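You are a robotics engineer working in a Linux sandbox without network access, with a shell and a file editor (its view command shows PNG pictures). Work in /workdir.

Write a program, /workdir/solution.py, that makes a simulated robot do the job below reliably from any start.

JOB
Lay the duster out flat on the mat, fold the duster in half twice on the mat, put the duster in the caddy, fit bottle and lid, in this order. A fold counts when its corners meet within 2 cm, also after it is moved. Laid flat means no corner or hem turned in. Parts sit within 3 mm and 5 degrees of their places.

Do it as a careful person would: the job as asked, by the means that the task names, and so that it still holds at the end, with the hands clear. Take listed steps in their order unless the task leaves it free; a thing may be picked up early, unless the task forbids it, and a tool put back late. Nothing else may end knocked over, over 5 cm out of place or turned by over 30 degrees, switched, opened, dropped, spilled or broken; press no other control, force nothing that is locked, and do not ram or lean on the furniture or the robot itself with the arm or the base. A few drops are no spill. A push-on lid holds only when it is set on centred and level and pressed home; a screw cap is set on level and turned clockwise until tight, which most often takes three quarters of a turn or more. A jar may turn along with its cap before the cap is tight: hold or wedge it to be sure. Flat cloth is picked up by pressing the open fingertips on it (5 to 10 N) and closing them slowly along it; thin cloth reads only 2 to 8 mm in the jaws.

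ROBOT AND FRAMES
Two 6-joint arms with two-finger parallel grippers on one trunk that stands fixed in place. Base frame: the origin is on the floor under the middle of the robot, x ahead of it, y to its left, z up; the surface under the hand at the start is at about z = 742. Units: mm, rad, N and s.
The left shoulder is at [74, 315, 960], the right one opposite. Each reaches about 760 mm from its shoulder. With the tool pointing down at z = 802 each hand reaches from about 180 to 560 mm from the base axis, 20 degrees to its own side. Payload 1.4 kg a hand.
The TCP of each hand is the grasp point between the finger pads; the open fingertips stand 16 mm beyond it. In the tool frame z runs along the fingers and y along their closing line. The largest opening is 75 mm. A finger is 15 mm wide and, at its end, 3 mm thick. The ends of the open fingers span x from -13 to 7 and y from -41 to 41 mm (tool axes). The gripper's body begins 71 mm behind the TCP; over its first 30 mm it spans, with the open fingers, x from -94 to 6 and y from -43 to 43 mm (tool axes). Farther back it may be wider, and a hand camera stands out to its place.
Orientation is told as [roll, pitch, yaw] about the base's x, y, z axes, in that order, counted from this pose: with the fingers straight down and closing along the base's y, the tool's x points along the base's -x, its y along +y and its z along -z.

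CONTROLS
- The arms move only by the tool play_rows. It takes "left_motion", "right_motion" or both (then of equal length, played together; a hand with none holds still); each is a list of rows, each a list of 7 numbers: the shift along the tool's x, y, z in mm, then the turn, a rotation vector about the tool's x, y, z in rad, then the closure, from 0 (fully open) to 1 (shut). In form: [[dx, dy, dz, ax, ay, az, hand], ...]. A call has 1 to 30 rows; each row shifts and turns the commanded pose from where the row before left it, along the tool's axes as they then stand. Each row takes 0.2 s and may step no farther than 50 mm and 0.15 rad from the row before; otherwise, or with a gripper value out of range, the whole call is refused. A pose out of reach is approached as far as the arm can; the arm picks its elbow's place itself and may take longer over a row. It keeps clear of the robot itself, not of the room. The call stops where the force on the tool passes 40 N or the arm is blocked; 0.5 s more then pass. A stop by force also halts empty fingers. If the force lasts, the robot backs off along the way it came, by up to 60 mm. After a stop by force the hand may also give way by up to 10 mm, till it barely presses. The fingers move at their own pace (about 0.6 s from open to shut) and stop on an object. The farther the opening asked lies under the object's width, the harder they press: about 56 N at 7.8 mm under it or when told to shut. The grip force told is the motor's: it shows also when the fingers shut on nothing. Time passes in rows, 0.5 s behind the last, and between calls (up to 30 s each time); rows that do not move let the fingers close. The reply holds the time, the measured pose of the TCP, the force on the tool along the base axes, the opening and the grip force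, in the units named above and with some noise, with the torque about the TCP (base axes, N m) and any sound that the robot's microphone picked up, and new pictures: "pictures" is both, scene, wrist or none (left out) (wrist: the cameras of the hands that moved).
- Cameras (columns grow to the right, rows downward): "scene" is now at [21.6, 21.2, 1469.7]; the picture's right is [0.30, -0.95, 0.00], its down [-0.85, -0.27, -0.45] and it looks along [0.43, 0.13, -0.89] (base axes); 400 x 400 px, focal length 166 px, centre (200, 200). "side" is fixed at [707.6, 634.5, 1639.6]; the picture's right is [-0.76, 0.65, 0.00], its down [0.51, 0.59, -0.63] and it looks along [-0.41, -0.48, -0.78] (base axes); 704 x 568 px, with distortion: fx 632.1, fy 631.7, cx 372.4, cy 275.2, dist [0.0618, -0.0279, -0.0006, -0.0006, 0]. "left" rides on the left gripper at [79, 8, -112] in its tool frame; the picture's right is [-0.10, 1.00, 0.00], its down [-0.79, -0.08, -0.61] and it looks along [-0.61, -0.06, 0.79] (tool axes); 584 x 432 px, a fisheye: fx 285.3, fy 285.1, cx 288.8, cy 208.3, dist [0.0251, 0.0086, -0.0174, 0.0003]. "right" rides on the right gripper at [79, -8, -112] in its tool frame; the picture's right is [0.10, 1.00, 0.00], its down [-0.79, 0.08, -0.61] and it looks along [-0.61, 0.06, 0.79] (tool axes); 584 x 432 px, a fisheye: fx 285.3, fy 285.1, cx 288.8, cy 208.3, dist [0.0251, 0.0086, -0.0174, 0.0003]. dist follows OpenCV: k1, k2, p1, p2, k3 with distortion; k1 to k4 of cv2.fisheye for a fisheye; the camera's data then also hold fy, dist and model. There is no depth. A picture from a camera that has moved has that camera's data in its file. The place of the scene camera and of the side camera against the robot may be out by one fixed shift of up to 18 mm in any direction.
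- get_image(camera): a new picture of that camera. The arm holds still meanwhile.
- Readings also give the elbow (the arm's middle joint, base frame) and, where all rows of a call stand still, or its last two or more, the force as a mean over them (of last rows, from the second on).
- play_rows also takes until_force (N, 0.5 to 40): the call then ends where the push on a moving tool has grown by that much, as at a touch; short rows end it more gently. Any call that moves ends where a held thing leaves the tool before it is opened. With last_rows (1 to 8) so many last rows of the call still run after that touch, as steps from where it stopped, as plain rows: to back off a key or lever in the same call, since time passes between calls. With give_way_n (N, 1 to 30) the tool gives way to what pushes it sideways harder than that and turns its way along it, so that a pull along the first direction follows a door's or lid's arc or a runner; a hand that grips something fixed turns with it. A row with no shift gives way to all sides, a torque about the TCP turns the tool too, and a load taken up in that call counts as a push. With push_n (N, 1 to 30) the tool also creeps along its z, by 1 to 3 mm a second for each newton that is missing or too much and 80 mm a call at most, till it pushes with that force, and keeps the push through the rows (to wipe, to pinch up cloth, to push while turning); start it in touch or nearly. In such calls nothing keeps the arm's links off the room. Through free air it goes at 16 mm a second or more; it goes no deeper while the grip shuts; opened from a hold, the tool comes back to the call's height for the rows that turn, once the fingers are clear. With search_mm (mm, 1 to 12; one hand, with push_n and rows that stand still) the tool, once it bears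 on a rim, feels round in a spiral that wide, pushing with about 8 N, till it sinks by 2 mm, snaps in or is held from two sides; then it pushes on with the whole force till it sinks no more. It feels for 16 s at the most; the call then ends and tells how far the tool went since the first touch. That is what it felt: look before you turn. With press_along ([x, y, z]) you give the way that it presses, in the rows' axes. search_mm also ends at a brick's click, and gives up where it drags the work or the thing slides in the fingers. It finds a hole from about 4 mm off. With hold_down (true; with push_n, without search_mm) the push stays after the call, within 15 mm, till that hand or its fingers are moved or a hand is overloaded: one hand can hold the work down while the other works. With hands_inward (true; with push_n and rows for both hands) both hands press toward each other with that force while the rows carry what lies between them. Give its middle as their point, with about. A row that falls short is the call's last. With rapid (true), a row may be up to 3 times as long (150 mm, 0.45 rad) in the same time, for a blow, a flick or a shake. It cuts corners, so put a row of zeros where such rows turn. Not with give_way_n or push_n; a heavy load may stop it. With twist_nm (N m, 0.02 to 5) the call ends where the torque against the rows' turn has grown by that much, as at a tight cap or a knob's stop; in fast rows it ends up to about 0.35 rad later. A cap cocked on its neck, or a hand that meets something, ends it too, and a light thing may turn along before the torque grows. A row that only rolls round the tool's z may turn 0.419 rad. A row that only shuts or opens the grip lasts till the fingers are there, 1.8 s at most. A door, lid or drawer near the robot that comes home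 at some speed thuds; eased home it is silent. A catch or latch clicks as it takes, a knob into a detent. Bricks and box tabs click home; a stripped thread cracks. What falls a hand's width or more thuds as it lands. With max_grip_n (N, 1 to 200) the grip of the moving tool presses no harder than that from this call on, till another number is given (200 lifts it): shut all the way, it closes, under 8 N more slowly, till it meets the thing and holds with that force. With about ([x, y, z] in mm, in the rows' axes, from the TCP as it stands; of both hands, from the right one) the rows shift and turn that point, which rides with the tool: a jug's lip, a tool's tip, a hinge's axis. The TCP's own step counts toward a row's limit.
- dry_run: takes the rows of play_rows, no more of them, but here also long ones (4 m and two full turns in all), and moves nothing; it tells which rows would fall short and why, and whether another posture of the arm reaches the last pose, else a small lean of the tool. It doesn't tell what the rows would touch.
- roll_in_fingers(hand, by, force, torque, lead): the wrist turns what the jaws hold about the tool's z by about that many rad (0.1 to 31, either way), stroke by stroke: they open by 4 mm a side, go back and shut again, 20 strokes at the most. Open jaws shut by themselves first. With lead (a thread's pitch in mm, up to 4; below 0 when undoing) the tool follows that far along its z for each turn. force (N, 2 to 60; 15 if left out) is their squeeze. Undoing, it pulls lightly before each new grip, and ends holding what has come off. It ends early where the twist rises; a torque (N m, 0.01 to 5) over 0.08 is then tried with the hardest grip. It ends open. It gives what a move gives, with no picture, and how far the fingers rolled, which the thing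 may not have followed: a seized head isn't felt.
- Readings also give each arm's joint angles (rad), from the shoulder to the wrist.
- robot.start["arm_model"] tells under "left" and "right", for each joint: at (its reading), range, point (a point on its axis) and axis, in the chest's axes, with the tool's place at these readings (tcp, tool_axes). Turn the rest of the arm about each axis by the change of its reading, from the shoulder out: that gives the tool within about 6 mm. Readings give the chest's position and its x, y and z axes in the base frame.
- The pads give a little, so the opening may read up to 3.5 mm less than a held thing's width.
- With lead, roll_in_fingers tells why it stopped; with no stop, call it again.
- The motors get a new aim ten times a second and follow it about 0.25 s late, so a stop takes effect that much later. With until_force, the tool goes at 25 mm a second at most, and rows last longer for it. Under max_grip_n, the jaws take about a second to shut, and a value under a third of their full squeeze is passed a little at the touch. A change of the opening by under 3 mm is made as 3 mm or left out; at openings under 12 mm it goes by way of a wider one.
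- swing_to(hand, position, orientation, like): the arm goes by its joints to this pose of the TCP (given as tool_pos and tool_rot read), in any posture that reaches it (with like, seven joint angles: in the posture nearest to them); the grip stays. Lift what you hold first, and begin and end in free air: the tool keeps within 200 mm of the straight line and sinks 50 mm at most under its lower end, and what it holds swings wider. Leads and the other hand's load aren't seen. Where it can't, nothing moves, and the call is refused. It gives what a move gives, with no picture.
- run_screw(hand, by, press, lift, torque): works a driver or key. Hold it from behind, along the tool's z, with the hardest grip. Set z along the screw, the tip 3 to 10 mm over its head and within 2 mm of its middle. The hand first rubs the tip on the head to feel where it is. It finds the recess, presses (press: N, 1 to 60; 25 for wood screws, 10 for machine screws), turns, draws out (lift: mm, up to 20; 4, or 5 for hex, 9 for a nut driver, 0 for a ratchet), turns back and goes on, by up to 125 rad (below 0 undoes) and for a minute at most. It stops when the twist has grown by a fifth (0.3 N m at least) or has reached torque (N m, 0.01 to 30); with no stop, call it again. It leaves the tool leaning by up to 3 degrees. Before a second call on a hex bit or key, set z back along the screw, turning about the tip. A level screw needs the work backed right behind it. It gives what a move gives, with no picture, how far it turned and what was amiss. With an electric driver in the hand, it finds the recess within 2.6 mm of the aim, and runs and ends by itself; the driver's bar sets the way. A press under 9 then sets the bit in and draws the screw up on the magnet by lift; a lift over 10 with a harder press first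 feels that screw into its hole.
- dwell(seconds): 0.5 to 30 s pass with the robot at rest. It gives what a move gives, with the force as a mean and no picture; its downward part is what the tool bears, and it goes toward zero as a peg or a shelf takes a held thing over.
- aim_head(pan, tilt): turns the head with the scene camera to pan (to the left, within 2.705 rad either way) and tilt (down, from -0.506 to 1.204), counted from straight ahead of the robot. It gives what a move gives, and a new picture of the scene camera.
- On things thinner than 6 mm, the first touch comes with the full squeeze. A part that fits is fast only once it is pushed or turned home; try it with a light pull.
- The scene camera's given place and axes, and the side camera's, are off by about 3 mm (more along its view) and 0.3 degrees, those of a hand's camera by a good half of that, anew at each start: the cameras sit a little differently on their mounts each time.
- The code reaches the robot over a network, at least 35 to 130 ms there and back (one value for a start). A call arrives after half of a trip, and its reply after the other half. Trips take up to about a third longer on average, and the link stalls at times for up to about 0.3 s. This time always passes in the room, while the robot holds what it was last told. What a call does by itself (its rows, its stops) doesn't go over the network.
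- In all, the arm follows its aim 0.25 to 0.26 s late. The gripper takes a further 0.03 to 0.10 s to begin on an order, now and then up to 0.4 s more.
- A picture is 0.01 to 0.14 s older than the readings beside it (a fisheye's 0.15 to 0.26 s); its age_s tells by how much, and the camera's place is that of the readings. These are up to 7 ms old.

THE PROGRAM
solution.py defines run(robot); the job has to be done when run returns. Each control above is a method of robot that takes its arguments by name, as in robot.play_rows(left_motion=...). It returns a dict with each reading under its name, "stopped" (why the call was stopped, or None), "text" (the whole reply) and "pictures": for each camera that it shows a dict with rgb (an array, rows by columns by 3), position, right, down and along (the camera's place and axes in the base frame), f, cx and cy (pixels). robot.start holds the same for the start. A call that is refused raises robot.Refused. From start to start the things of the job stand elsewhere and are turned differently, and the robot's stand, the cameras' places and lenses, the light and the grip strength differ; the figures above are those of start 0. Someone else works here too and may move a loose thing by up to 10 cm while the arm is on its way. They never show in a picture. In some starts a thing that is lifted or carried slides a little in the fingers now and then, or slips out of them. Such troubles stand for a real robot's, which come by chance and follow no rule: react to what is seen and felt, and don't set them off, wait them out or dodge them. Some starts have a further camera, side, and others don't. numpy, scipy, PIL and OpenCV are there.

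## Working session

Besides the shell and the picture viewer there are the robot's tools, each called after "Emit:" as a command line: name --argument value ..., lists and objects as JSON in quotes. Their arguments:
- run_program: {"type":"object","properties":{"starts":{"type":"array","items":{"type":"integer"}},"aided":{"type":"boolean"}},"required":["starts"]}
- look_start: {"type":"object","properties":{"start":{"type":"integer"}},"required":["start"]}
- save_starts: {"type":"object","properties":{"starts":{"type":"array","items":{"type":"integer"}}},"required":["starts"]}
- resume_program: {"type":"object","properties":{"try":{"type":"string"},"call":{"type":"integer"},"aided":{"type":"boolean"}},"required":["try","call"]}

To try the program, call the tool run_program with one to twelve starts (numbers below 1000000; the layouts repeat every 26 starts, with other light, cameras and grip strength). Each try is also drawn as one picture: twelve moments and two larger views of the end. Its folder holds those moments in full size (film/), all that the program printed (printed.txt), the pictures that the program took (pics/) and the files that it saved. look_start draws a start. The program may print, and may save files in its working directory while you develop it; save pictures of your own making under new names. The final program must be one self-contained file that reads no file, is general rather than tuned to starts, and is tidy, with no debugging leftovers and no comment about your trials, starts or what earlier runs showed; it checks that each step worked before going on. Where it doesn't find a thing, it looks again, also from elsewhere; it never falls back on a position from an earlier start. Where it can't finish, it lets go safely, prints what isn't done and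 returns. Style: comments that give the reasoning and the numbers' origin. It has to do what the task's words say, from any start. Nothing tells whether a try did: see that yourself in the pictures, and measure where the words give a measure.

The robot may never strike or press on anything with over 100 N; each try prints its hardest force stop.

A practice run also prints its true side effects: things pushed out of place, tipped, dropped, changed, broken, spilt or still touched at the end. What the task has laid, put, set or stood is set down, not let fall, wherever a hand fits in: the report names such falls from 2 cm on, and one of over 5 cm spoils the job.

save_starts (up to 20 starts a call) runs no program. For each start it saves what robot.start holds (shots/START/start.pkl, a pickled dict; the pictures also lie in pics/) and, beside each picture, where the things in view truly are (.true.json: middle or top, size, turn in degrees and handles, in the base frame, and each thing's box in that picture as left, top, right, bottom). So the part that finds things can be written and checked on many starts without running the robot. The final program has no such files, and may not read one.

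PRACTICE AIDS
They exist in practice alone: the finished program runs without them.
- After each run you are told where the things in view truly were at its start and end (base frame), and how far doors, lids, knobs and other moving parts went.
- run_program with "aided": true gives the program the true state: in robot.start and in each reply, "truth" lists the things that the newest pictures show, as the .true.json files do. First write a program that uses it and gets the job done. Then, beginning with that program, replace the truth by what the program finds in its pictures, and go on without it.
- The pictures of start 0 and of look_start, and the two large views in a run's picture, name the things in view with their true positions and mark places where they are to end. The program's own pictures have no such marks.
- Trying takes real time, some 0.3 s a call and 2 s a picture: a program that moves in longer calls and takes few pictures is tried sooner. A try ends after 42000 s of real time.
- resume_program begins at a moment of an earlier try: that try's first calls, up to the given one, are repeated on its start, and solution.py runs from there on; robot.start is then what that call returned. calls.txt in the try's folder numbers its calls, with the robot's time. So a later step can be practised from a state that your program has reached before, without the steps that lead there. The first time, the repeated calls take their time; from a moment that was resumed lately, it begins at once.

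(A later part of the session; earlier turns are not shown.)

```bash
cd /workdir; cat src/p3_arm.py src/p4_looking.py
```

```text
# ----------------------------------------------------------------------------
# The arms: self-calibration on the mat, and moves that allow for friction
# ----------------------------------------------------------------------------

class Calibration:
    """Kalman filter for how an arm truly stands, given its readings.

    The readings are off by up to 6 degrees. Every hand picture that shows the
    mat's edges tells the camera's true pose, and so trains this model. All
    places in the program are thereby counted from the mat.

    Unknowns, as (mean, spread), from fits of this model to the arms:"""

    PRIOR = np.array(
        [(0, .015), (0, .02), (0, .02), (0, .05), (0, .05), (0, .06)]              # joint offsets, rad
        + [(.42, .15), (.08, .05), (.05, .05), (.07, .1), (.15, .1), (.12, .1)]    # twist per rad of lag
        + [(0, 1e-6), (.0008, .0005), (0, .0015), (.007, .004), (.008, .01), (.004, .01)]  # sag per N m
        + [(0, 1.5), (0, 1.5), (0, 4), (0, .003), (0, .003), (0, .003)]            # tool shift and turn
        + [(6, 14), (0, 14), (0, 5), (0, .008), (-.015, .008)])                    # base shift and lean
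    UNMODELLED = np.diag(np.square([0.8, 0.8, 0.6, 0.002, 0.002, 0.002]))          # what such fits leave

    def __init__(self, hand):
        self.hand = hand
        self.mean = self.PRIOR[:, 0].copy()
        self.cov = np.diag(self.PRIOR[:, 1] ** 2)

    def pose(self, q, lag):
        """The true TCP and tool axes, and how they change with the unknowns."""
        p, rot, points, axes = forward(self.hand, q)
        # Rough masses (kg) of the links and the hand; only the trend with posture matters.
        masses = [(1, points[1:3].mean(0), 1.2), (2, points[2:4].mean(0), 1.0),
                  (4, points[4], 0.85), (5, p - rot @ (30, 0, 95), 0.8)]
        load = 9.81e-3 * sum(m * (np.arange(6) <= link) * cross2(c - points, axes) for link, c, m in masses)
        m = self.mean
        p, rot, points, axes = forward(self.hand, q + m[:6] + m[6:12] * lag + m[12:18] * load)
        joints = np.vstack([np.cross(axes, p - points).T, axes.T])
        arm, lean = p + rot @ m[18:21] - points[0], turn([m[27], m[28], 0])
        base = np.vstack([np.c_[np.eye(3), np.cross(np.eye(3)[:2], arm).T], np.c_[np.zeros((3, 3)), np.eye(3)[:, :2]]])
        slope = np.hstack([joints, joints * lag, joints * load, np.kron(np.eye(2), rot), base])
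        return points[0] + m[24:27] + lean @ arm, lean @ rot @ turn(m[21:24]), slope

    def joints_for(self, p, rot):
        """The readings at which the tool truly has this pose."""
        aim_p, aim_rot = p, rot
        for _ in range(3):
            q = np.clip(inverse(self.hand, aim_p, aim_rot)[0], JOINT_MIN, JOINT_MAX)
            true_p, true_rot, _ = self.pose(q, np.zeros(6))
            read_p, read_rot = forward(self.hand, q)[:2]
            aim_p, aim_rot = p + read_p - true_p, rot @ true_rot.T @ read_rot
        return np.clip(inverse(self.hand, aim_p, aim_rot)[0], JOINT_MIN, JOINT_MAX)

    def correct(self, view, read, q, lag, mat, learn):
        """Gives the view its true place, and the tool's as view.tool; learns from the mat's edges."""
        p, rot, slope = self.pose(q, lag)
        offset, mount = read[1].T @ (view.p - read[0]), read[1].T @ view.rot
        rays = view.rays(mat_border(view))
        rays = rays[np.abs(mat.outside(border_misfit(mat, MAT_Z, rays, p + rot @ offset, rot @ mount)[1])) < 90]
        spread = slope @ self.cov @ slope.T + self.UNMODELLED * (1 if learn else 6)
        whiten = np.linalg.cholesky(np.linalg.inv(spread)).T
        x, view.support = np.zeros(6), 0

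        def misfit(x):
            tool = turn(x[3:]) @ rot
            return view.focal[0] * border_misfit(mat, MAT_Z, rays, p + x[:3] + tool @ offset, tool @ mount)[0]

        def slope_at(x):
            steps = np.diag([0.1] * 3 + [0.0003] * 3)
            return np.array([(misfit(x + s) - misfit(x - s)) / (2 * s.sum()) for s in steps]).T

        if len(rays) >= 30:
            # Neighbouring border points err together, so each counts as if good to 1 px only.
            first = np.clip(view.focal[0] * np.sqrt(np.trace(spread[3:, 3:])) + 2, 3, 25)
            for width in np.repeat(np.geomspace(first, 0.7, 5), 3):
                r, grad = misfit(x), slope_at(x)
                # What hides the mat gives false edges inside it, never outside.
                weight = 1 / (1 + (r / width / np.where(r > 0, 1 + width / 8, 1)) ** 2) ** 2 / max(width / 2, 1) ** 2
                info = grad.T @ (weight[:, None] * grad)
                pull = grad.T @ (weight * (grad @ x - r))
                x = np.linalg.solve(info + whiten.T @ whiten, pull)
            r = misfit(x)
            support = int(np.sum(np.abs(r) < 0.8))
            if support >= max(25, 0.4 * len(r)) and np.mean(r > 2.5) < 0.08 and norm(whiten @ x) < 7:
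                view.support = support
                if learn:
                    gain = self.cov @ slope.T @ whiten.T @ whiten
                    self.mean += gain @ x
                    self.cov -= gain @ (spread - np.linalg.inv(info + whiten.T @ whiten)) @ gain.T
            else:
                x = np.zeros(6)
        view.tool = p + x[:3], turn(x[3:]) @ rot
        view.p, view.rot = view.tool[0] + view.tool[1] @ offset, view.tool[1] @ mount
        view.surprise = x


class Arm:
    # Friction leaves each joint about this far short of its command (readings against commands).
    FRICTION = np.array([0.005, 0.018, 0.016, 0.011, 0.010, 0.009])
    STIFFNESS = np.array([80.0, 80.0, 80.0, 10.0, 10.0, 10.0])   # N m / rad; agrees with the force readings

    def __init__(self, hand, reply):
        self.hand = hand
        self.calibration = Calibration(hand)
        self.closure = 0.0
        self.take(reply)
        self.anchor()

    def take(self, reply):
        rot = Rotation.from_euler("xyz", reply[self.hand + "_tool_rot"]).as_matrix() @ FINGERS_DOWN
        self.read = np.array(reply[self.hand + "_tool_pos"], float), rot
        self.q = inverse(self.hand, *self.read)[0]
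        self.width = reply[self.hand + "_width"]
        self.force = np.array(reply.get(self.hand + "_mean force", reply[self.hand + "_force"]), float)

    def anchor(self):
        """Takes the present readings for the commanded pose."""
        self.sent, self.aim, self.lead = self.read, self.q.copy(), np.zeros(6)
        self.goal, self.stance = self.pose(), None

    def lag(self):
        return np.clip(self.q - inverse(self.hand, *self.sent)[0], -0.04, 0.04)

    def pose(self):
        return self.calibration.pose(self.q, self.lag())[:2]

    def tips(self):
        p, rot = self.pose()
        return p + rot @ (-3, 0, TIP)

    def command(self, q):
        """Joint command that brings the arm to q: it leads by the friction, the way each joint goes."""
        step = q - self.aim
        moving = np.abs(step) > 0.0015
        self.lead = np.where(moving, np.sign(step) * self.FRICTION, self.lead)
        self.aim = np.where(moving, q, self.aim)
        return q + self.lead

    def row_to(self, q, closure):
        p, rot = forward(self.hand, q)[:2]
        row = [*(self.sent[1].T @ (p - self.sent[0])), *turn_vector(self.sent[1].T @ rot), closure]
        self.sent = p, rot
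        return [float(v) for v in row]


def rest_stance(hand):
    """Up and out to the side, out of the other hand's way and of the head's view."""
    return Stance((280, 400 * SIDE[hand], 965), 0, 0.15)


def raised(hand, p, rot):
    """This pose moved up over everything on the table, and inward where the reach asks for it."""
    inward = -at(along(bearing(hand, p)), 0)
    for back in range(0, 120, 15):
        higher = at(p, max(p[2], 915)) + back * inward
        if reaches(hand, higher, rot, spare=5, margin=0):
            return higher, rot
    return p, rot


def rows_needed(hand, q0, q1):
    """A row may go 50 mm and 0.15 rad at most; the fastest eighth of the move sets the pace."""
    poses = [forward(hand, q)[:2] for q in np.linspace(q0, q1, 9)]
    pace = max(max(norm(p1 - p0) / 46, norm(turn_vector(rot0.T @ rot1)) / 0.138)
               for (p0, rot0), (p1, rot1) in zip(poses, poses[1:]))
    return max(1, int(np.ceil(8 * pace)), int(np.ceil(np.abs(q1 - q0).max() / 0.16)))


def straight(starts, legs):
    """Poses on straight lines from stance to stance; each leg is ({hand: stance}, mm to a row)."""
    paths = {hand: [] for hand in legs[0][0]}
    for goals, step in legs:
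        # The yaw is counted from the arm's bearing, so it never passes the last joint's end stops.
        ends = {hand: [np.r_[s.tips, wrap(s.yaw - bearing(hand, s.tips)), s.pitch] for s in (starts[hand], goal)]
                for hand, goal in goals.items()}
        count = int(np.ceil(max(max(norm((b - a)[:3]) / step, norm((b - a)[3:]) / 0.12, 1) for a, b in ends.values())))
        for hand, (a, b) in ends.items():
            paths[hand] += [Stance(x[:3], x[3] + bearing(hand, x), x[4]).pose(hand)
                            for x in np.linspace(a, b, count + 1)[1:]]
        starts = goals
    return paths


class Rig:
    """Both arms and the cameras. Poses given to it are true ones: (TCP, tool axes)."""

    # The beam that carries the arms, as a box (footprint, top); measured in the side pictures.
    BEAM = Square((-360, 0), 0, 500), 885.0

    def __init__(self, robot):
        self.robot = robot
        self.arms = {hand: Arm(hand, robot.start) for hand in SIDE}
        self.mat = None
        self.room = []      # further boxes to keep out of

    def take(self, reply):
        for arm in self.arms.values():
            arm.take(reply)
        return reply

    def angles(self, hand):
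        return inverse(hand, *self.arms[hand].goal)[0]

    def room_gap(self, shape):
        """How clear one arm's balls are of the table, the boxes and its own shoulder."""
        gaps = [gap(shape[:8], shape[-2:]), (shape[1:, 2] - shape[1:, 3]).min() - MAT_Z]
        for square, top in self.room + [self.BEAM]:
            beside = np.linalg.norm(np.maximum(np.abs(square.local(shape[:-1])) - square.half, 0), axis=1)
            gaps.append((np.hypot(beside, np.maximum(shape[:-1, 2] - top, 0)) - shape[:-1, 3]).min())
        return min(gaps)

    def clearance(self, angles):
        """The least gap in mm with these hands at these joint angles, and the other as it stands."""
        shapes = {hand: balls(hand, angles[hand] if hand in angles else self.angles(hand)) for hand in SIDE}
        return min(gap(*shapes.values()) - 12, *(self.room_gap(shapes[hand]) for hand in angles))

    def path_clearance(self, paths):
        return min(self.clearance({hand: inverse(hand, *pose)[0] for hand, pose in zip(paths, poses)})
                   for poses in zip(*paths.values()))

    def play(self, commands, still=0, **options):
        """Plays joint commands, given for each hand as a list of (angles, closure)."""
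        steps = {hand: [] for hand in commands}
        last = {hand: inverse(hand, *self.arms[hand].sent)[0] for hand in commands}
        for step in zip(*commands.values()):
            parts = max(rows_needed(hand, last[hand], q) for hand, (q, _) in zip(commands, step))
            for hand, (q, closure) in zip(commands, step):
                steps[hand] += [(between, closure) for between in np.linspace(last[hand], q, parts + 1)[1:]]
                last[hand], self.arms[hand].closure = q, closure
        for hand in commands:
            steps[hand] += [(last[hand], self.arms[hand].closure)] * still
        for first in range(0, len(steps[hand]), 30):
            rows = {hand + "_motion": [self.arms[hand].row_to(*step) for step in steps[hand][first:first + 30]]
                    for hand in commands}
            stopped = self.take(self.robot.play_rows(**rows, **options))["stopped"]
            if not stopped:
                continue
            for hand in commands:   # after a stop the robot commands the pose that it measures
                self.arms[hand].sent = self.arms[hand].read
            if "left the tool" not in stopped:
                for hand in commands:
                    self.arms[hand].anchor()
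                raise Knocked(stopped)
            # Cloth that shifts between closing jaws stops a call too, so go on; the caller checks its grip.
            row = re.search(r"row (\d+)", stopped)
            done = min(first + (int(row.group(1)) if row else 30), len(steps[hand]) - 1)
            return self.play({hand: steps[hand][done:] for hand in commands}, **options)

    def follow(self, paths, still=0, **options):
        """Goes through the poses of each hand's path by the joints, a row or more to each."""
        commands = {}
        for hand, path in paths.items():
            arm = self.arms[hand]
            commands[hand] = [(arm.command(arm.calibration.joints_for(*pose)), arm.closure) for pose in path]
            arm.goal = path[-1]
        self.play(commands, still, **options)

    def swing(self, goals, still=0):
        """By the joints to these poses or stances, round about if the straight way is not clear."""
        poses = {hand: goal.pose(hand) if isinstance(goal, Stance) else goal for hand, goal in goals.items()}
        now = {hand: self.arms[hand].goal for hand in goals}
        rest = {hand: rest_stance(hand).pose(hand) for hand in goals}
        risen, above = ({hand: raised(hand, *where[hand]) for hand in goals} for where in (now, poses))
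        routes = [[], [above], [risen], [risen, above]]
        routes += [[risen, {**risen, hand: above[hand]}, above] for hand in goals]
        routes += [[risen, rest, {**rest, hand: above[hand]}, above] for hand in goals]

        def least_gap(route):
            stops = [np.array([inverse(hand, *stop[hand])[0] for hand in goals]) for stop in [now] + route + [poses]]
            return min(self.clearance(dict(zip(goals, q))) for a, b in zip(stops, stops[1:]) for q in np.linspace(a, b, 12))

        enough = min(5, *(self.path_clearance({hand: [end[hand]] for hand in goals}) - 3 for end in (now, poses)))
        route = next((route for route in routes if least_gap(route) >= enough), None)
        if route is None:
            route = max(routes, key=least_gap)
            if least_gap(route) < enough - 25:   # more than the balls and boxes have to spare
                raise Failed("no clear way for the arm")
        for hand, goal in goals.items():
            self.arms[hand].stance = goal if isinstance(goal, Stance) else None
        self.follow({hand: [stop[hand] for stop in route + [poses]] for hand in goals}, still)

    def line(self, *legs, still=0, **options):
        """Straight from stance to stance; each leg is ({hand: stance}, mm to a row)."""
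        paths = straight({hand: arm.stance for hand, arm in self.arms.items()}, legs)
        for hand, stance in legs[-1][0].items():
            self.arms[hand].stance = stance
        self.follow(paths, still, **options)

    def shifted(self, hands, shift):
        return {hand: self.arms[hand].stance.moved(shift) for hand in hands}

    def press(self, hands, force, still=1):
        """Leans the fingertips on what is under them, by bending the soft joints just so far."""
        commands = {}
        for hand in hands:
            arm = self.arms[hand]
            q = arm.calibration.joints_for(*arm.goal)
            p, rot, points, axes = forward(hand, q)
            torque = np.cross(axes, p + rot @ (-3, 0, TIP) - points) @ (-force * UP) / 1000
            commands[hand] = [(arm.command(q + share * torque / Arm.STIFFNESS), arm.closure) for share in (0.5, 1)]
        self.play(commands, still)

    def settle(self, hands, within=2.0, tries=3):
        """Takes out what friction has left between each hand and its goal."""
        for _ in range(tries):
            commands = {}
            for hand in hands:
                arm = self.arms[hand]
                p, rot = arm.pose()
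                if norm(p - arm.goal[0]) + 100 * norm(turn_vector(rot @ arm.goal[1].T)) <= within + 0.5:
                    continue
                error = arm.calibration.joints_for(*arm.goal) - arm.calibration.joints_for(p, rot)
                lead, way = inverse(hand, *arm.sent)[0] - arm.q, np.sign(error)
                # A joint that is pushed the right way already needs the rest of the way on top;
                # one that must turn back needs its friction the other way as well.
                moving = np.abs(error) > np.array([1, 1, 1, 2, 2, 4]) * 0.001
                arm.lead = np.where(moving, way * np.maximum(way * lead, 0.85 * Arm.FRICTION), lead)
                arm.aim = arm.q + error * moving
                commands[hand] = [(arm.aim + arm.lead, arm.closure)]
            if not commands:
                return
            self.play(commands, still=1)

    def grip(self, widths, rows=1, still=0, **options):
        """Moves the jaws to these openings in so many rows."""
        commands = {}
        for hand, width in widths.items():
            arm = self.arms[hand]
            q = inverse(hand, *arm.sent)[0]
            steps = np.linspace(arm.closure, 1 - width / OPENING, rows + 1)[1:]
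            # Small steps under 12 mm would go by way of a wider opening, so the last step is a long one.
            steps[:-1] = np.minimum(steps[:-1], 0.8)
            # A row that only works the jaws may last 1.8 s; with a hair of roll it lasts 0.2 s.
            commands[hand] = [(q + (0, 0, 0, 0, 0, 0.002 * ((rows - i) % 2 == 0)), float(c)) for i, c in enumerate(steps)]
        self.play(commands, still, **options)

    def look(self, hand, learn=True):
        """A picture from a hand at rest, with its true place. learn=False while the hand bears on something."""
        arm = self.arms[hand]
        view = View(self.robot.get_image(camera=hand)["pictures"][hand])
        arm.calibration.correct(view, arm.read, arm.q, arm.lag(), self.mat, learn)
        rows, cols = view.rgb.shape[:2]
        covered = behind_gripper(np.stack(np.meshgrid(np.arange(cols), np.arange(rows)), -1), arm.width).astype(np.uint8)
        for *centre, radius in balls(OTHER[hand], self.angles(OTHER[hand])):
            size = view.focal[0] * (radius + 15) / max(norm(centre - view.p), 100)
            cv2.circle(covered, tuple(int(x) for x in view.project(centre)[0]), int(size), 1, -1)
        view.covered = covered > 0
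        return view


# ----------------------------------------------------------------------------
# Looking
# ----------------------------------------------------------------------------

def scene_view(rig, target=None):
    """A picture from the head, turned to the target first if one is given."""
    if target is None:
        return View(rig.robot.get_image(camera="scene")["pictures"]["scene"])
    pan = np.clip(heading(target), -2.7, 2.7)
    tilt = np.clip(np.arctan2(1470 - MAT_Z, norm(target[:2]) - 20), 0, 1.2)   # the head is at z = 1470
    return View(rig.take(rig.robot.aim_head(pan=float(pan), tilt=float(tilt)))["pictures"]["scene"])


def find_mat(view):
    """The mat in a picture from the head, or None."""
    for part in blobs(view.blue(), 300):
        points = view.on_plane(np.argwhere(part)[:, ::-1], MAT_Z)[:, :2]
        centre, size, angle = cv2.minAreaRect(points.astype(np.float32))
        if np.abs(np.array(size) / (2 * MAT_HALF) - 1).max() > 0.15:
            continue
        border = view.on_plane(mat_border(view), MAT_Z)
        first = np.r_[centre, wrap(np.radians(angle), np.pi / 2)]
        border = border[np.abs(Square(first[:2], first[2], MAT_HALF).outside(border)) < 25]
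        if len(border) > 60:
            fit = least_squares(lambda x: Square(x[:2], x[2], MAT_HALF).outside(border), first,
                                loss="soft_l1", f_scale=3, x_scale=[1, 1, 0.005]).x
            return Square(fit[:2], fit[2], MAT_HALF)
    return None


def viewpoint(rig, hand, points, distance, unlike=(), divide=None):
    """A pose from which the hand's camera sees these points steeply and past its shut fingers.

    With `divide`, the arm keeps to its own side of that y, for the other's sake."""
    offset, mount = hand_camera(hand)
    points, now = np.reshape(points, (-1, 3)), rig.angles(hand)
    centre, best = points.mean(0), (np.inf, None)
    home, rng = bearing(hand, centre), np.random.default_rng(0)
    for _ in range(5000):
        rot = turn(rng.uniform(-0.2, 1.0) * at(along(home - np.pi / 2), 0)) @ \
            facing(home + rng.uniform(-2.0, 2.0), rng.uniform(-0.7, 0.3))
        sight = rot @ mount @ unit([rng.uniform(-0.6, 0.6), rng.uniform(-0.5, -0.1), 1])
        eye = centre - sight * distance * rng.uniform(0.85, 1.2)
        p = eye - rot @ offset
        if sight[2] > -0.7 or not reaches(hand, p, rot):
            continue
        c = (points - eye) @ rot @ mount
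        radius = np.hypot(c[:, 0], c[:, 1]) + 1e-9
        uv = (289, 208) + 285 * c[:, :2] * (np.arctan2(radius, c[:, 2]) / radius)[:, None]
        seen = (uv[:, 1] > 12) & (np.hypot(*(uv - (289, 208)).T) < 275) & ~behind_gripper(uv, 0)
        q = inverse(hand, p, rot)[0]
        cost = 8 * (1 - seen.mean()) + 3 * (1 + sight[2]) + abs(norm(eye - centre) / distance - 1)
        cost += 0.1 * np.abs(q - now).max() + sum(max(0.0, 1.5 - norm(eye - v.p) / 100) for v in unlike)
        if cost >= best[0]:
            continue
        shape = balls(hand, q)
        if divide is None:
            apart = gap(shape, balls(OTHER[hand], rig.angles(OTHER[hand])))
        else:
            apart = 2 * (SIDE[hand] * (shape[:, 1] - divide) - shape[:, 3]).min()
        if apart > 30 and rig.room_gap(shape) > 25:
            best = cost, (p, rot)
    if best[1] is None:
        raise Failed("the %s hand finds no place to look from" % hand)
    return best[1]


def park(rig, hands, still=0):
    goals = {hand: rest_stance(hand) for hand in hands
             if norm(rig.arms[hand].goal[0] - rest_stance(hand).pose(hand)[0]) > 1}
    if goals:
        rig.swing(goals, still)


def look_at(rig, hands, points, distance, unlike=()):
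    """Moves these empty hands to good viewpoints and takes a picture with each."""
    divide = float(np.clip(np.mean(points, axis=0)[1], -20, 80)) if len(hands) == 2 else None
    poses = {hand: viewpoint(rig, hand, points, distance, unlike, divide) for hand in hands}
    for hand in hands:
        rig.arms[hand].closure = 1.0
    rig.swing(poses, still=3)
    return [rig.look(hand) for hand in hands]


def spread_over(square, z, count=5):
    grid = np.linspace(-square.half, square.half, count)
    return np.array([at(square.place((a, b)), z) for a in grid for b in grid])


def around_mat(mat):
    """Boxes for whatever may stand round the mat: the bottle and lid on the left, the caddy
    on the right, and the leaflet that leans back behind it. Heights are those of these things."""
    far = MAT_HALF + 500
    return [(Square(mat.place(centre), mat.yaw, 500), top) for centre, top in (
        ((0, far + 22), 846), ((0, -far - 34), 797), ((far + 30, 0), 830), ((far + 85, 0), 1010))]


def calibrate(rig):
    """Finds the mat, then lets each hand see it from several sides until its pictures hold no surprise."""
    park(rig, SIDE, still=1)
    for target in ((430, 50), (430, 300), (430, -250), (700, 0)):
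        rig.mat = find_mat(scene_view(rig, np.array(target, float)))
        if rig.mat is not None:
            break
    else:
        raise Failed("the mat was not found")
    rig.room = around_mat(rig.mat)
    seen, agreed = [], dict.fromkeys(SIDE, 0)
    for _ in range(6):
        seen = seen[-4:] + look_at(rig, SIDE, spread_over(rig.mat, MAT_Z), 430, unlike=seen)
        for hand, view in zip(SIDE, seen[-2:]):
            if view.support < 100 or (agreed[hand] and norm(view.surprise[:3]) > 16):
                rig.arms[hand].calibration, agreed[hand] = Calibration(hand), 0
            else:
                agreed[hand] += 1
        if min(agreed.values()) >= 2:
            return
    raise Failed("the hands do not see the mat's edges")
```

```bash
cd /workdir; cat src/p5_cloth_sight.py src/dev.py e4.py ld.py t12.py build.sh
```

```text
# ----------------------------------------------------------------------------
# Seeing the duster
# ----------------------------------------------------------------------------

DUSTER = 300.0          # its side, as it measures when flat
CLOTH_Z = MAT_Z + 2     # where its hems lie


def ramp(value, bad, good):
    """0 at `bad` and beyond, 1 at `good` and beyond."""
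    return float(np.clip((value - bad) / (good - bad), 0, 1))


def borders(mask, origin):
    """The outer border of each part of a map: anticlockwise, a point to each mm."""
    contours, _ = cv2.findContours(mask.astype(np.uint8), cv2.RETR_EXTERNAL, cv2.CHAIN_APPROX_NONE)
    for contour in sorted(contours, key=cv2.contourArea, reverse=True):
        if cv2.contourArea(contour) < 300:
            break
        points = ndimage.gaussian_filter1d(contour[:, 0, ::-1] + origin, 1.0, axis=0, mode="wrap")
        if np.sum(cross2(points, np.roll(points, -1, axis=0))) < 0:
            points = points[::-1]
        points = np.vstack([points, points[:1]])
        way = np.r_[0, np.cumsum(np.linalg.norm(np.diff(points, axis=0), axis=1))]
        yield np.c_[tuple(np.interp(np.arange(0, way[-1]), way, points[:, k]) for k in (0, 1))]


class Spot:
    """A point of the duster's outline, the way out of the cloth there, and where it was seen from."""

    def __init__(self, tip, out, eye):
        self.tip, self.out, self.eye = at(tip, CLOTH_Z), out, eye


class Corner(Spot):
    """A point that juts out of the duster's outline."""

    def __init__(self, border, index, eye):
        steps, ways, feet, self.runs = np.arange(1, 200), [], [], []
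        for side in (1, -1):
            edge = border[(index + side * steps) % len(border)]
            foot, way = edge[4:24].mean(0), unit(edge[14:24].mean(0) - edge[4:14].mean(0))
            straight = (np.abs(cross2(way, edge - foot)) < 2 + 0.08 * steps) & ((edge - foot) @ way > 0.9 * steps - 20)
            self.runs.append(int(np.argmin(np.r_[straight, False])))
            ways.append(way)
            feet.append(foot)
        self.angle = float(np.arccos(np.clip(ways[0] @ ways[1], -1, 1)))
        super().__init__(border[index], unit([ways[0][1] - ways[1][1], ways[1][0] - ways[0][0]] - ways[0] - ways[1]), eye)
        self.apex = feet[0] + ways[0] * cross2(feet[1] - feet[0], ways[1]) / max(cross2(ways[0], ways[1]), 0.1)
        self.blunt = norm(self.apex - border[index])
        self.creases = 0.0

    def rate(self):
        """0 to 1: how much it looks like a true corner that lies free.

        Those are square, sharp, smooth, and their hems run straight for a while.
        A fold that meets a hem looks much the same, but shows a crease or a round tip."""
        square = 0.25 + 0.75 * min(ramp(self.angle, 2.3, 1.75), 0.5 + 0.5 * ramp(self.angle, 0.8, 1.25))
        sharp = 0.3 + 0.7 * ramp(self.blunt * np.sin(self.angle / 2), 5.5, 2.5)
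        free = 0.25 + 0.45 * ramp(min(self.runs), 20, 60) + 0.3 * ramp(max(self.runs), 40, 130)
        self.quality = square * sharp * free * (0.45 + 0.55 * ramp(self.creases, 0.05, 0.02))


class Sighting:
    """The duster in one picture, as a map of the mat's plane with 1 mm to a cell."""

    def __init__(self, view, centre, half):
        cells = np.arange(-half, half + 1.0)
        grid = np.stack(np.meshgrid(centre[0] + cells, centre[1] + cells, [CLOTH_Z], indexing="ij"), -1)[:, :, 0]
        uv = view.project(grid).reshape(len(cells), len(cells), 2).astype(np.float32)

        def mapped(image):
            return cv2.remap(image.astype(np.float32), uv, None, cv2.INTER_LINEAR)

        self.origin, inside = grid[0, 0, :2], view.inside(uv)
        self.cloth = inside & (mapped(view.yellowness()) > 0.11)
        self.hidden = ~inside | (mapped(view.covered & ~view.yellow() & ~view.blue()) > 0.5)
        self.hidden &= ndimage.binary_dilation(ndimage.binary_erosion(self.hidden, iterations=3), iterations=4)
        self.blind = ndimage.binary_dilation(self.hidden, iterations=4)
        self.cloth = ndimage.binary_fill_holes(self.cloth)
        shade = cv2.GaussianBlur(np.log(mapped(view.smooth[..., :2].sum(2)) + 10), (0, 0), 1.5)
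        slope = np.hypot(*np.gradient(shade))
        within = ndimage.binary_erosion(self.cloth, iterations=6)
        self.corners = []
        for border in borders(self.cloth, self.origin):
            ahead, behind = np.roll(border, -14, axis=0) - border, border - np.roll(border, 14, axis=0)
            bend = np.arctan2(cross2(behind, ahead), np.sum(behind * ahead, axis=1))
            for index in np.flatnonzero((bend > 0.5) & (bend == ndimage.maximum_filter1d(bend, 25, mode="wrap"))):
                if self.blind[self.cell(border[(index + np.arange(-10, 11)) % len(border)])].any():
                    continue
                corner = Corner(border, index, view.p)
                near = within & (np.linalg.norm(grid - corner.tip, axis=2) < 42)
                corner.creases = float(np.percentile(slope[near], 95)) if near.any() else 1.0
                corner.rate()
                self.corners.append(corner)

    def cell(self, points):
        index = np.clip(np.round(np.asarray(points)[..., :2] - self.origin).astype(int), 0, len(self.cloth) - 1)
        return index[..., 0], index[..., 1]


def meeting(eyes, points):
    """Where the rays from the eyes through the points pass nearest to each other, and by how much they miss."""
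    across = [np.eye(3) - np.outer(*[unit(p - eye)] * 2) for eye, p in zip(eyes, points)]
    spot = np.linalg.solve(sum(across) + 1e-9 * np.eye(3), sum(a @ eye for a, eye in zip(across, eyes)))
    return spot, 2 * max(norm(a @ (spot - eye)) for a, eye in zip(across, eyes))


class Duster:
    """What one or two pictures tell of the duster: outline, area and corners."""

    def __init__(self, views, mat):
        sightings = [Sighting(view, mat.centre, MAT_HALF + 90) for view in views]
        # A raised part hides some mat behind it, but another piece for each camera.
        mask = np.any([s.cloth for s in sightings], axis=0) & np.all([s.cloth | s.blind for s in sightings], axis=0)
        parts = blobs(mask, 2500)
        if not parts:
            raise Failed("the duster was not found on the mat")
        first, last = sightings[0], sightings[-1]
        self.border = next(borders(parts[0], first.origin))
        self.spread = parts[0].sum() / DUSTER**2
        self.centre = np.argwhere(parts[0]).mean(0) + first.origin
        self.unseen = int(np.sum(first.blind[first.cell(self.border)] & last.blind[last.cell(self.border)]))
        self.corners, left_over = [], sorted(last.corners if last is not first else [], key=lambda c: -c.quality)
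        for corner in sorted(first.corners, key=lambda c: -c.quality):
            for twin in left_over:
                spot, miss = meeting((corner.eye, twin.eye), (corner.tip, twin.tip))
                if miss < 6 and MAT_Z - 10 < spot[2] < MAT_Z + 50 and corner.out @ twin.out > 0.7:
                    left_over.remove(twin)
                    corner.tip, corner.out = spot, unit(corner.out + twin.out)
                    # What stands off the mat mostly has other layers under it.
                    corner.quality = (corner.quality + twin.quality) / 2 * (0.5 + 0.5 * ramp(spot[2], 775, 752))
                    break
            else:
                corner.quality *= 0.9 if last is first or last.blind[last.cell(corner.tip)] else 0.4
            self.corners.append(corner)
        for corner in left_over:
            corner.quality *= 0.9 if first.blind[first.cell(corner.tip)] else 0.4
        self.corners = [c for c in self.corners + left_over
                        if np.linalg.norm(self.border - c.tip[:2], axis=1).min() < 22]
        self.corners.sort(key=lambda c: -c.quality)

    def bulge(self, a, b):
        """How far the outline strays from the straight line between two of its points."""
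        i, j = sorted(int(np.argmin(np.linalg.norm(self.border - p[:2], axis=1))) for p in (a, b))
        arcs = self.border[i:j + 1], np.vstack([self.border[j:], self.border[:i + 1]])
        return min(float(np.abs(cross2(unit((b - a)[:2]), arc - a[:2])).max()) for arc in arcs)


# ---- development only ----
import pickle, os, time
DEV = dict(views=[], truth=None, t=0, calls=0, log=[], rig=None)
def say(*a):
    s = ' '.join(np.array2string(np.asarray(x), precision=1, suppress_small=True) if isinstance(x, np.ndarray) else ('%.2f' % x if isinstance(x, float) else str(x)) for x in a)
    with open('dev.txt', 'a') as f: f.write('[%d %.0fs] %s\n' % (DEV['calls'], DEV['t'], s))
class Spy:
    def __init__(s, robot): s.r = robot; s.start = robot.start; s.Refused = robot.Refused; DEV['truth'] = robot.start.get('truth')
    def __getattr__(s, n):
        f = getattr(s.r, n)
        def g(**k):
            r = f(**k); DEV['calls'] += 1; DEV['t'] = r.get('t', DEV['t'])
            if r.get('truth'):
                old = {t['name'] + ('T' if 'top' in t else ''): t for t in DEV['truth'] or []}
                old.update({t['name'] + ('T' if 'top' in t else ''): t for t in r['truth']}); DEV['truth'] = list(old.values())
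            if r.get('stopped'): say('STOPPED', r['stopped'], '|', r.get('text','')[:0])
            if 'sound' in r.get('text', '') or 'heard' in r.get('text', ''): say('SOUND', [l for l in r['text'].split('\n') if 'sound' in l or 'heard' in l])
            return r
        return g
def truth(name, top=False):
    for t in DEV['truth'] or []:
        if t['name'] == name and ('top' in t) == top: return t
def keep(view, label=''):
    d = {k: (np.packbits(v) if k == 'covered' else v) for k, v in view.__dict__.items() if k not in ('smooth', 'share', 'rgb')}
    os.makedirs('views', exist_ok=True); n = len(DEV['views']); DEV['views'].append(0)
    cv2.imwrite('views/%03d.png' % n, view.rgb[:, :, ::-1])
    pickle.dump((d, label, DEV['truth'], DEV['calls'], DEV['rig'] and DEV['rig'].mat and DEV['rig'].mat.__dict__), open('views/%03d.pkl' % n, 'wb'))
    du = truth('duster')
    say('view', n, label, getattr(view, 'hand', ''), getattr(view, 'support', ''), *([view.surprise * [1, 1, 1, 57, 57, 57]] if hasattr(view, 'surprise') else []), *([np.array(du['own_corners']).astype(int).tolist(), du['lies_open']] if du else []))
    return view
_look = Rig.look
def _look2(self, hand, *a, **k):
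    DEV['rig'] = self
    import sys
    v=_look(self, hand, *a, **k); v.hand=hand; v.width=self.arms[hand].width
    return keep(v, sys._getframe(1).f_code.co_name.replace('<listcomp>','look_at'))
Rig.look = _look2
def side_view(rig, label='side'):
    try: keep(View(rig.robot.get_image(camera='side')['pictures']['side']), label)
    except rig.robot.Refused: pass
def _flat(o):
    if isinstance(o, Spy): return None
    if type(o).__name__ in globals() and hasattr(o, '__dict__'): return ('__obj__', type(o).__name__, _flat(o.__dict__))
    if isinstance(o, dict): return {k: _flat(v) for k, v in o.items()}
    if isinstance(o, (list, tuple)): return type(o)(_flat(v) for v in o)
    return o
def _unflat(o):
    if isinstance(o, tuple) and len(o) == 3 and isinstance(o[0], str) and o[0] == '__obj__':
        x = object.__new__(globals()[o[1]]); x.__dict__.update(_unflat(o[2])); return x
    if isinstance(o, dict): return {k: _unflat(v) for k, v in o.items()}
    if isinstance(o, (list, tuple)): return type(o)(_unflat(v) for v in o)
    return o
def save_state(obj, name):
    pickle.dump((_flat(obj), DEV['truth']), open('state_%s.pkl' % name, 'wb')); say('STATE', name)
def load_state(path, robot):
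    obj, DEV['truth'] = pickle.load(open(path, 'rb')); obj = _unflat(obj); getattr(obj, 'rig', obj).robot = robot; return obj
try: DEV['var']=int(os.getcwd().split('start')[-1].split('_')[0])
except Exception: DEV['var']=0
def tell(label,grips):
    if not grips: return say(label,None)
    du=truth('duster'); off=DEV['rig'].mat.centre-truth('mat',True)['top'][:2] if du else 0
    for h,(c,s) in grips.items():
        d=np.linalg.norm(np.array(du['own_corners'])[:,:2]+off-c.tip[:2],axis=1) if du else np.zeros(1)
        say(label,h,c.tip,'q',c.quality,'own',int(d.argmin()),float(d.min()),'yaw-out',int(np.degrees(wrap(s.yaw-heading(c.out)))),'pitch',s.pitch)
def carry(rig, ends, height):
    starts={h:rig.arms[h].stance for h in ends}
    def between(share,z):
        return {h:Stance(at(starts[h].tips+(e.tips-starts[h].tips)*share,MAT_Z+z),starts[h].yaw+wrap(e.yaw-starts[h].yaw)*share,starts[h].pitch+(e.pitch-starts[h].pitch)*share) for h,e in ends.items()}
    rig.line((between(.2,.65*height),25),(between(.42,height),25),(between(.58,height),25),(between(.85,.5*height),25),(between(.98,20),15),still=1)
    rig.settle(ends,tries=1)
    rig.line((ends,7),still=1)
def report(rig,label):
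    c=np.array(truth('duster')['own_corners']); say(label,np.array([np.linalg.norm(c[i]-c[j]) for i in range(4) for j in range(i)]),'top',truth('duster')['top_z'])
def run(robot):
    robot=Spy(robot); rig=Rig(robot); calibrate(rig); var=DEV['var']
    off=rig.mat.centre-truth('mat',True)['top'][:2]; say('mat off',off,rig.mat.yaw)
    T=lambda n,top=False:np.array(truth(n,top)['top' if top else 'centre'][:2])+off
    if not os.environ.get('QUICK'):
      try:
        park(rig,SIDE)
        for t in (rig.mat.place((0,400)),rig.mat.place((0,-300))): keep(scene_view(rig,t),'scene')
        for h,pts,d in (('left',spread_over(Square(rig.mat.place((60,380)),0,190),760),450),('left',spread_over(Square(T('caddy lid'),0,110),760),300),('left',spread_over(Square(T('polish bottle'),0,50),790),300),('right',spread_over(Square(T('caddy'),0,120),780),330)):
            vs=[]
            for _ in range(1 if d==450 else 2): vs+=look_at(rig,[h],pts,d,unlike=vs)
        scene_view(rig,rig.mat.centre)
      except Failed as e: say('FAILED look',e)
    try:
        NR,FR,FL,NL=flatten(rig,7)
    except Failed as e:
        say('FAILED',e); survey(rig,SIDE,work_square(rig.mat)); return
    report(rig,'FLAT'); save_state(rig,'flat')
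    G={h:(c,pinch_stances(rig,h,c)[0][1]) for h,c in (('left',FL),('right',FR))}; tell('fold',G)
    if len(pinch(rig,G))<2: say('MISSED'); retreat(rig); return
    ends={}
    for h,c in (('left',NL),('right',NR)):
        tips=at(c.tip[:2]-INSET*c.out,MAT_Z+5)
        ends[h]=stances_at(rig,h,tips,[wrap(rig.arms[h].stance.yaw-bearing(h,tips))+SIDE[h]*0.8])[0][1]
    carry(rig,ends,110); side_view(rig); let_go(rig,SIDE)
    sq=Square((NR.tip+NL.tip)[:2]*.375+(FR.tip+FL.tip)[:2]*.125,0,150)
    d=survey(rig,SIDE,sq,380); report(rig,'FOLD1'); save_state(rig,'fold1')
    if not .42<d.spread<.6: say('spread',d.spread); return
    r=cv2.boxPoints(cv2.minAreaRect(d.border.astype(np.float32))); r=r[np.argsort(r[:,1])]
    a,b=r[2:].mean(0),r[:2].mean(0); out=unit(a-b); spot=Spot(a,out,d.corners[0].eye); h='left'
    mode=(var//2)%2; ins=(12,19)[mode]; tips=at(a-ins*out,MAT_Z); yaw=heading(-out)+mode*np.pi/2
    g=stances_at(rig,h,tips,[wrap(yaw-bearing(h,tips))])[0][1]
    if mode==0: g=Stance(tips,yaw,0.55)
    say('mode',mode); park(rig,['right'])
    if not pinch(rig,{h:(spot,g)}): say('MISSED'); retreat(rig); return
    say('width',rig.arms[h].width); side_view(rig)
    tips=at(b+ins*out,MAT_Z+8); carry(rig,{h:stances_at(rig,h,tips,[wrap(yaw-bearing(h,tips))])[0][1]},110); side_view(rig); let_go(rig,[h])
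    d=survey(rig,SIDE,Square(b+75*out,0,110),330); report(rig,'FOLD2'); save_state(rig,'fold2')
    if not .2<d.spread<.33: say('spread',d.spread); return
    r=cv2.boxPoints(cv2.minAreaRect(d.border.astype(np.float32))); a=r[np.argmin(r.sum(1))]; out=unit(a-r.mean(0)); h='right'
    spot=Spot(a,out,d.corners[0].eye); park(rig,['left'])
    if not pinch(rig,{h:(spot,pinch_stances(rig,h,spot,26)[0][1])},bite=38,force=8): say('MISSED'); retreat(rig); return
    say('width',rig.arms[h].width); c=T('caddy',True); s=rig.arms[h].stance; dg=np.ones(2)
    S=lambda xy,z:{h:Stance(at(xy,z),np.pi/4)}
    rig.line((S(r.mean(0),900),25),(S(r.mean(0)+30*dg,1005),30),(S(c+72*dg,1005),35),(S(c+72*dg,945),25),still=2); side_view(rig)
    rig.line((S(c-45*dg,775),25),(S(c-57*dg,756),10),still=1); side_view(rig)
    let_go(rig,[h],26); vs=[]
    for _ in range(2): vs+=look_at(rig,[h],spread_over(Square(c,0,110),770),300,unlike=vs)
    report(rig,'CADDY'); park(rig,SIDE,1); save_state(rig,'caddy')
import pickle,glob,cv2,numpy as np
from lib import *
from mont import mont
def load(run,s,i):
    d=glob.glob(f'runs/{run}_start{s}')[0]
    if i<0: i+=len(glob.glob(d+'/views/*.png'))
    im=cv2.imread(f'{d}/views/{i:03d}.png')
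    if im is None: return None
    dd,label,tr,calls,mat=pickle.load(open(f'{d}/views/{i:03d}.pkl','rb'))
    v=object.__new__(View); v.__dict__.update(dd); v.rgb=im[:,:,::-1].copy()
    v.smooth=cv2.GaussianBlur(v.rgb.astype(np.float32),(0,0),0.7); v.share=v.smooth/(v.smooth.sum(2,keepdims=True)+20)
    if hasattr(v,'covered'): v.covered=np.unpackbits(v.covered).reshape(v.rgb.shape[:2])>0
    v.label=label; v.mat=Square(mat['centre'],mat['yaw'],mat['half']) if mat else None; v.truth={}
    for t in tr or []: v.truth[t['name']+('T' if 'top' in t else '')]=t
    if 'matT' in v.truth and mat:
        v.off=at(v.mat.centre-np.array(v.truth['matT']['top'][:2]),0); v.C=np.array(v.truth['duster']['own_corners'])+v.off
    return v
def ortho(v,c,half=200,res=1.0,z=744):
    g=np.arange(half,-half,-res); X,Y=np.meshgrid(c[0]+g,c[1]+g,indexing='ij')
    uv=v.project(np.c_[X.ravel(),Y.ravel(),np.full(X.size,z)]).reshape(*X.shape,2).astype(np.float32)
    return cv2.remap(v.rgb[:,:,::-1].copy(),uv[...,0],uv[...,1],cv2.INTER_CUBIC), lambda p:(int(round((c[1]+half-p[1])/res)),int(round((c[0]+half-p[0])/res)))
def shown(v,half=200,res=1.0,c=None):
    im,px=ortho(v,np.array(v.truth['duster']['centre'])[:2]+v.off[:2] if c is None else c,half,res)
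    im=cv2.convertScaleAbs(im,alpha=min(2.5,200/np.percentile(im[...,2],97)))
    if hasattr(v,'C'):
      for k,p in enumerate(v.C):
        q=v.on_plane(v.project(p),744)[0]; cv2.circle(im,px(q),int(7/res),(0,0,255) if p[2]<752 else (255,0,255),1)
    return im,px
def cover(v):
    if not hasattr(v,'covered'):
        uv=np.stack(np.meshgrid(np.arange(584),np.arange(432)),-1); v.covered=behind_gripper(uv,v.width)
    return v
from ld import *
import time
ims=[];labs=[];rows=[]
for s,ids in [(s,(9,10)) for s in (0,1,2,3,4,6,7,8,9,10,11)]+[(s,(15,16)) for s in (1,2,4,8,10,11)]+[(s,(22,23)) for s in (2,3,4,6,9,10,11)]:
    vs=[cover(load('008',s,i)) for i in ids]; t=time.time(); d=Duster(vs,vs[0].mat); t=time.time()-t
    im,px=shown(vs[0],225,1.5)
    for p in d.border[::4]: cv2.circle(im,px(p),0,(0,255,0),-1)
    for c in d.corners:
        true=np.linalg.norm(vs[0].C[:,:2]-c.tip[:2],axis=1).min()<9
        rows.append((true,c.quality,c.angle,c.blunt,min(c.runs),max(c.runs),c.creases,c.tip[2]))
        if c.quality>.12: cv2.line(im,px(c.tip),px(c.tip[:2]+c.out*20),(255,255,255),1); cv2.putText(im,'%d'%(c.quality*100),px(c.tip[:2]+c.out*25),0,.45,(255,255,255),1)
    ims.append(im); labs.append(f's{s} {d.spread:.2f} u{d.unseen}')
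mont(ims,6,'v/a.png',1.0,labs); print(t)
R=np.array(rows); np.set_printoptions(precision=3,suppress=True,linewidth=150)
print(R[R[:,0]==1]); F=R[R[:,0]==0]; print(len(F)); print(F[np.argsort(-F[:,1])][:15])
#!/bin/bash
cd /workdir
cat src/p[0-9]*.py | grep -v '#DEV$' > lib.py
if [ "$1" = dev ]; then cat src/p[0-9]*.py src/dev.py $2 > solution.py; else cp lib.py solution.py; fi
python3 -c "import ast;ast.parse(open('solution.py').read());ast.parse(open('lib.py').read())"
```

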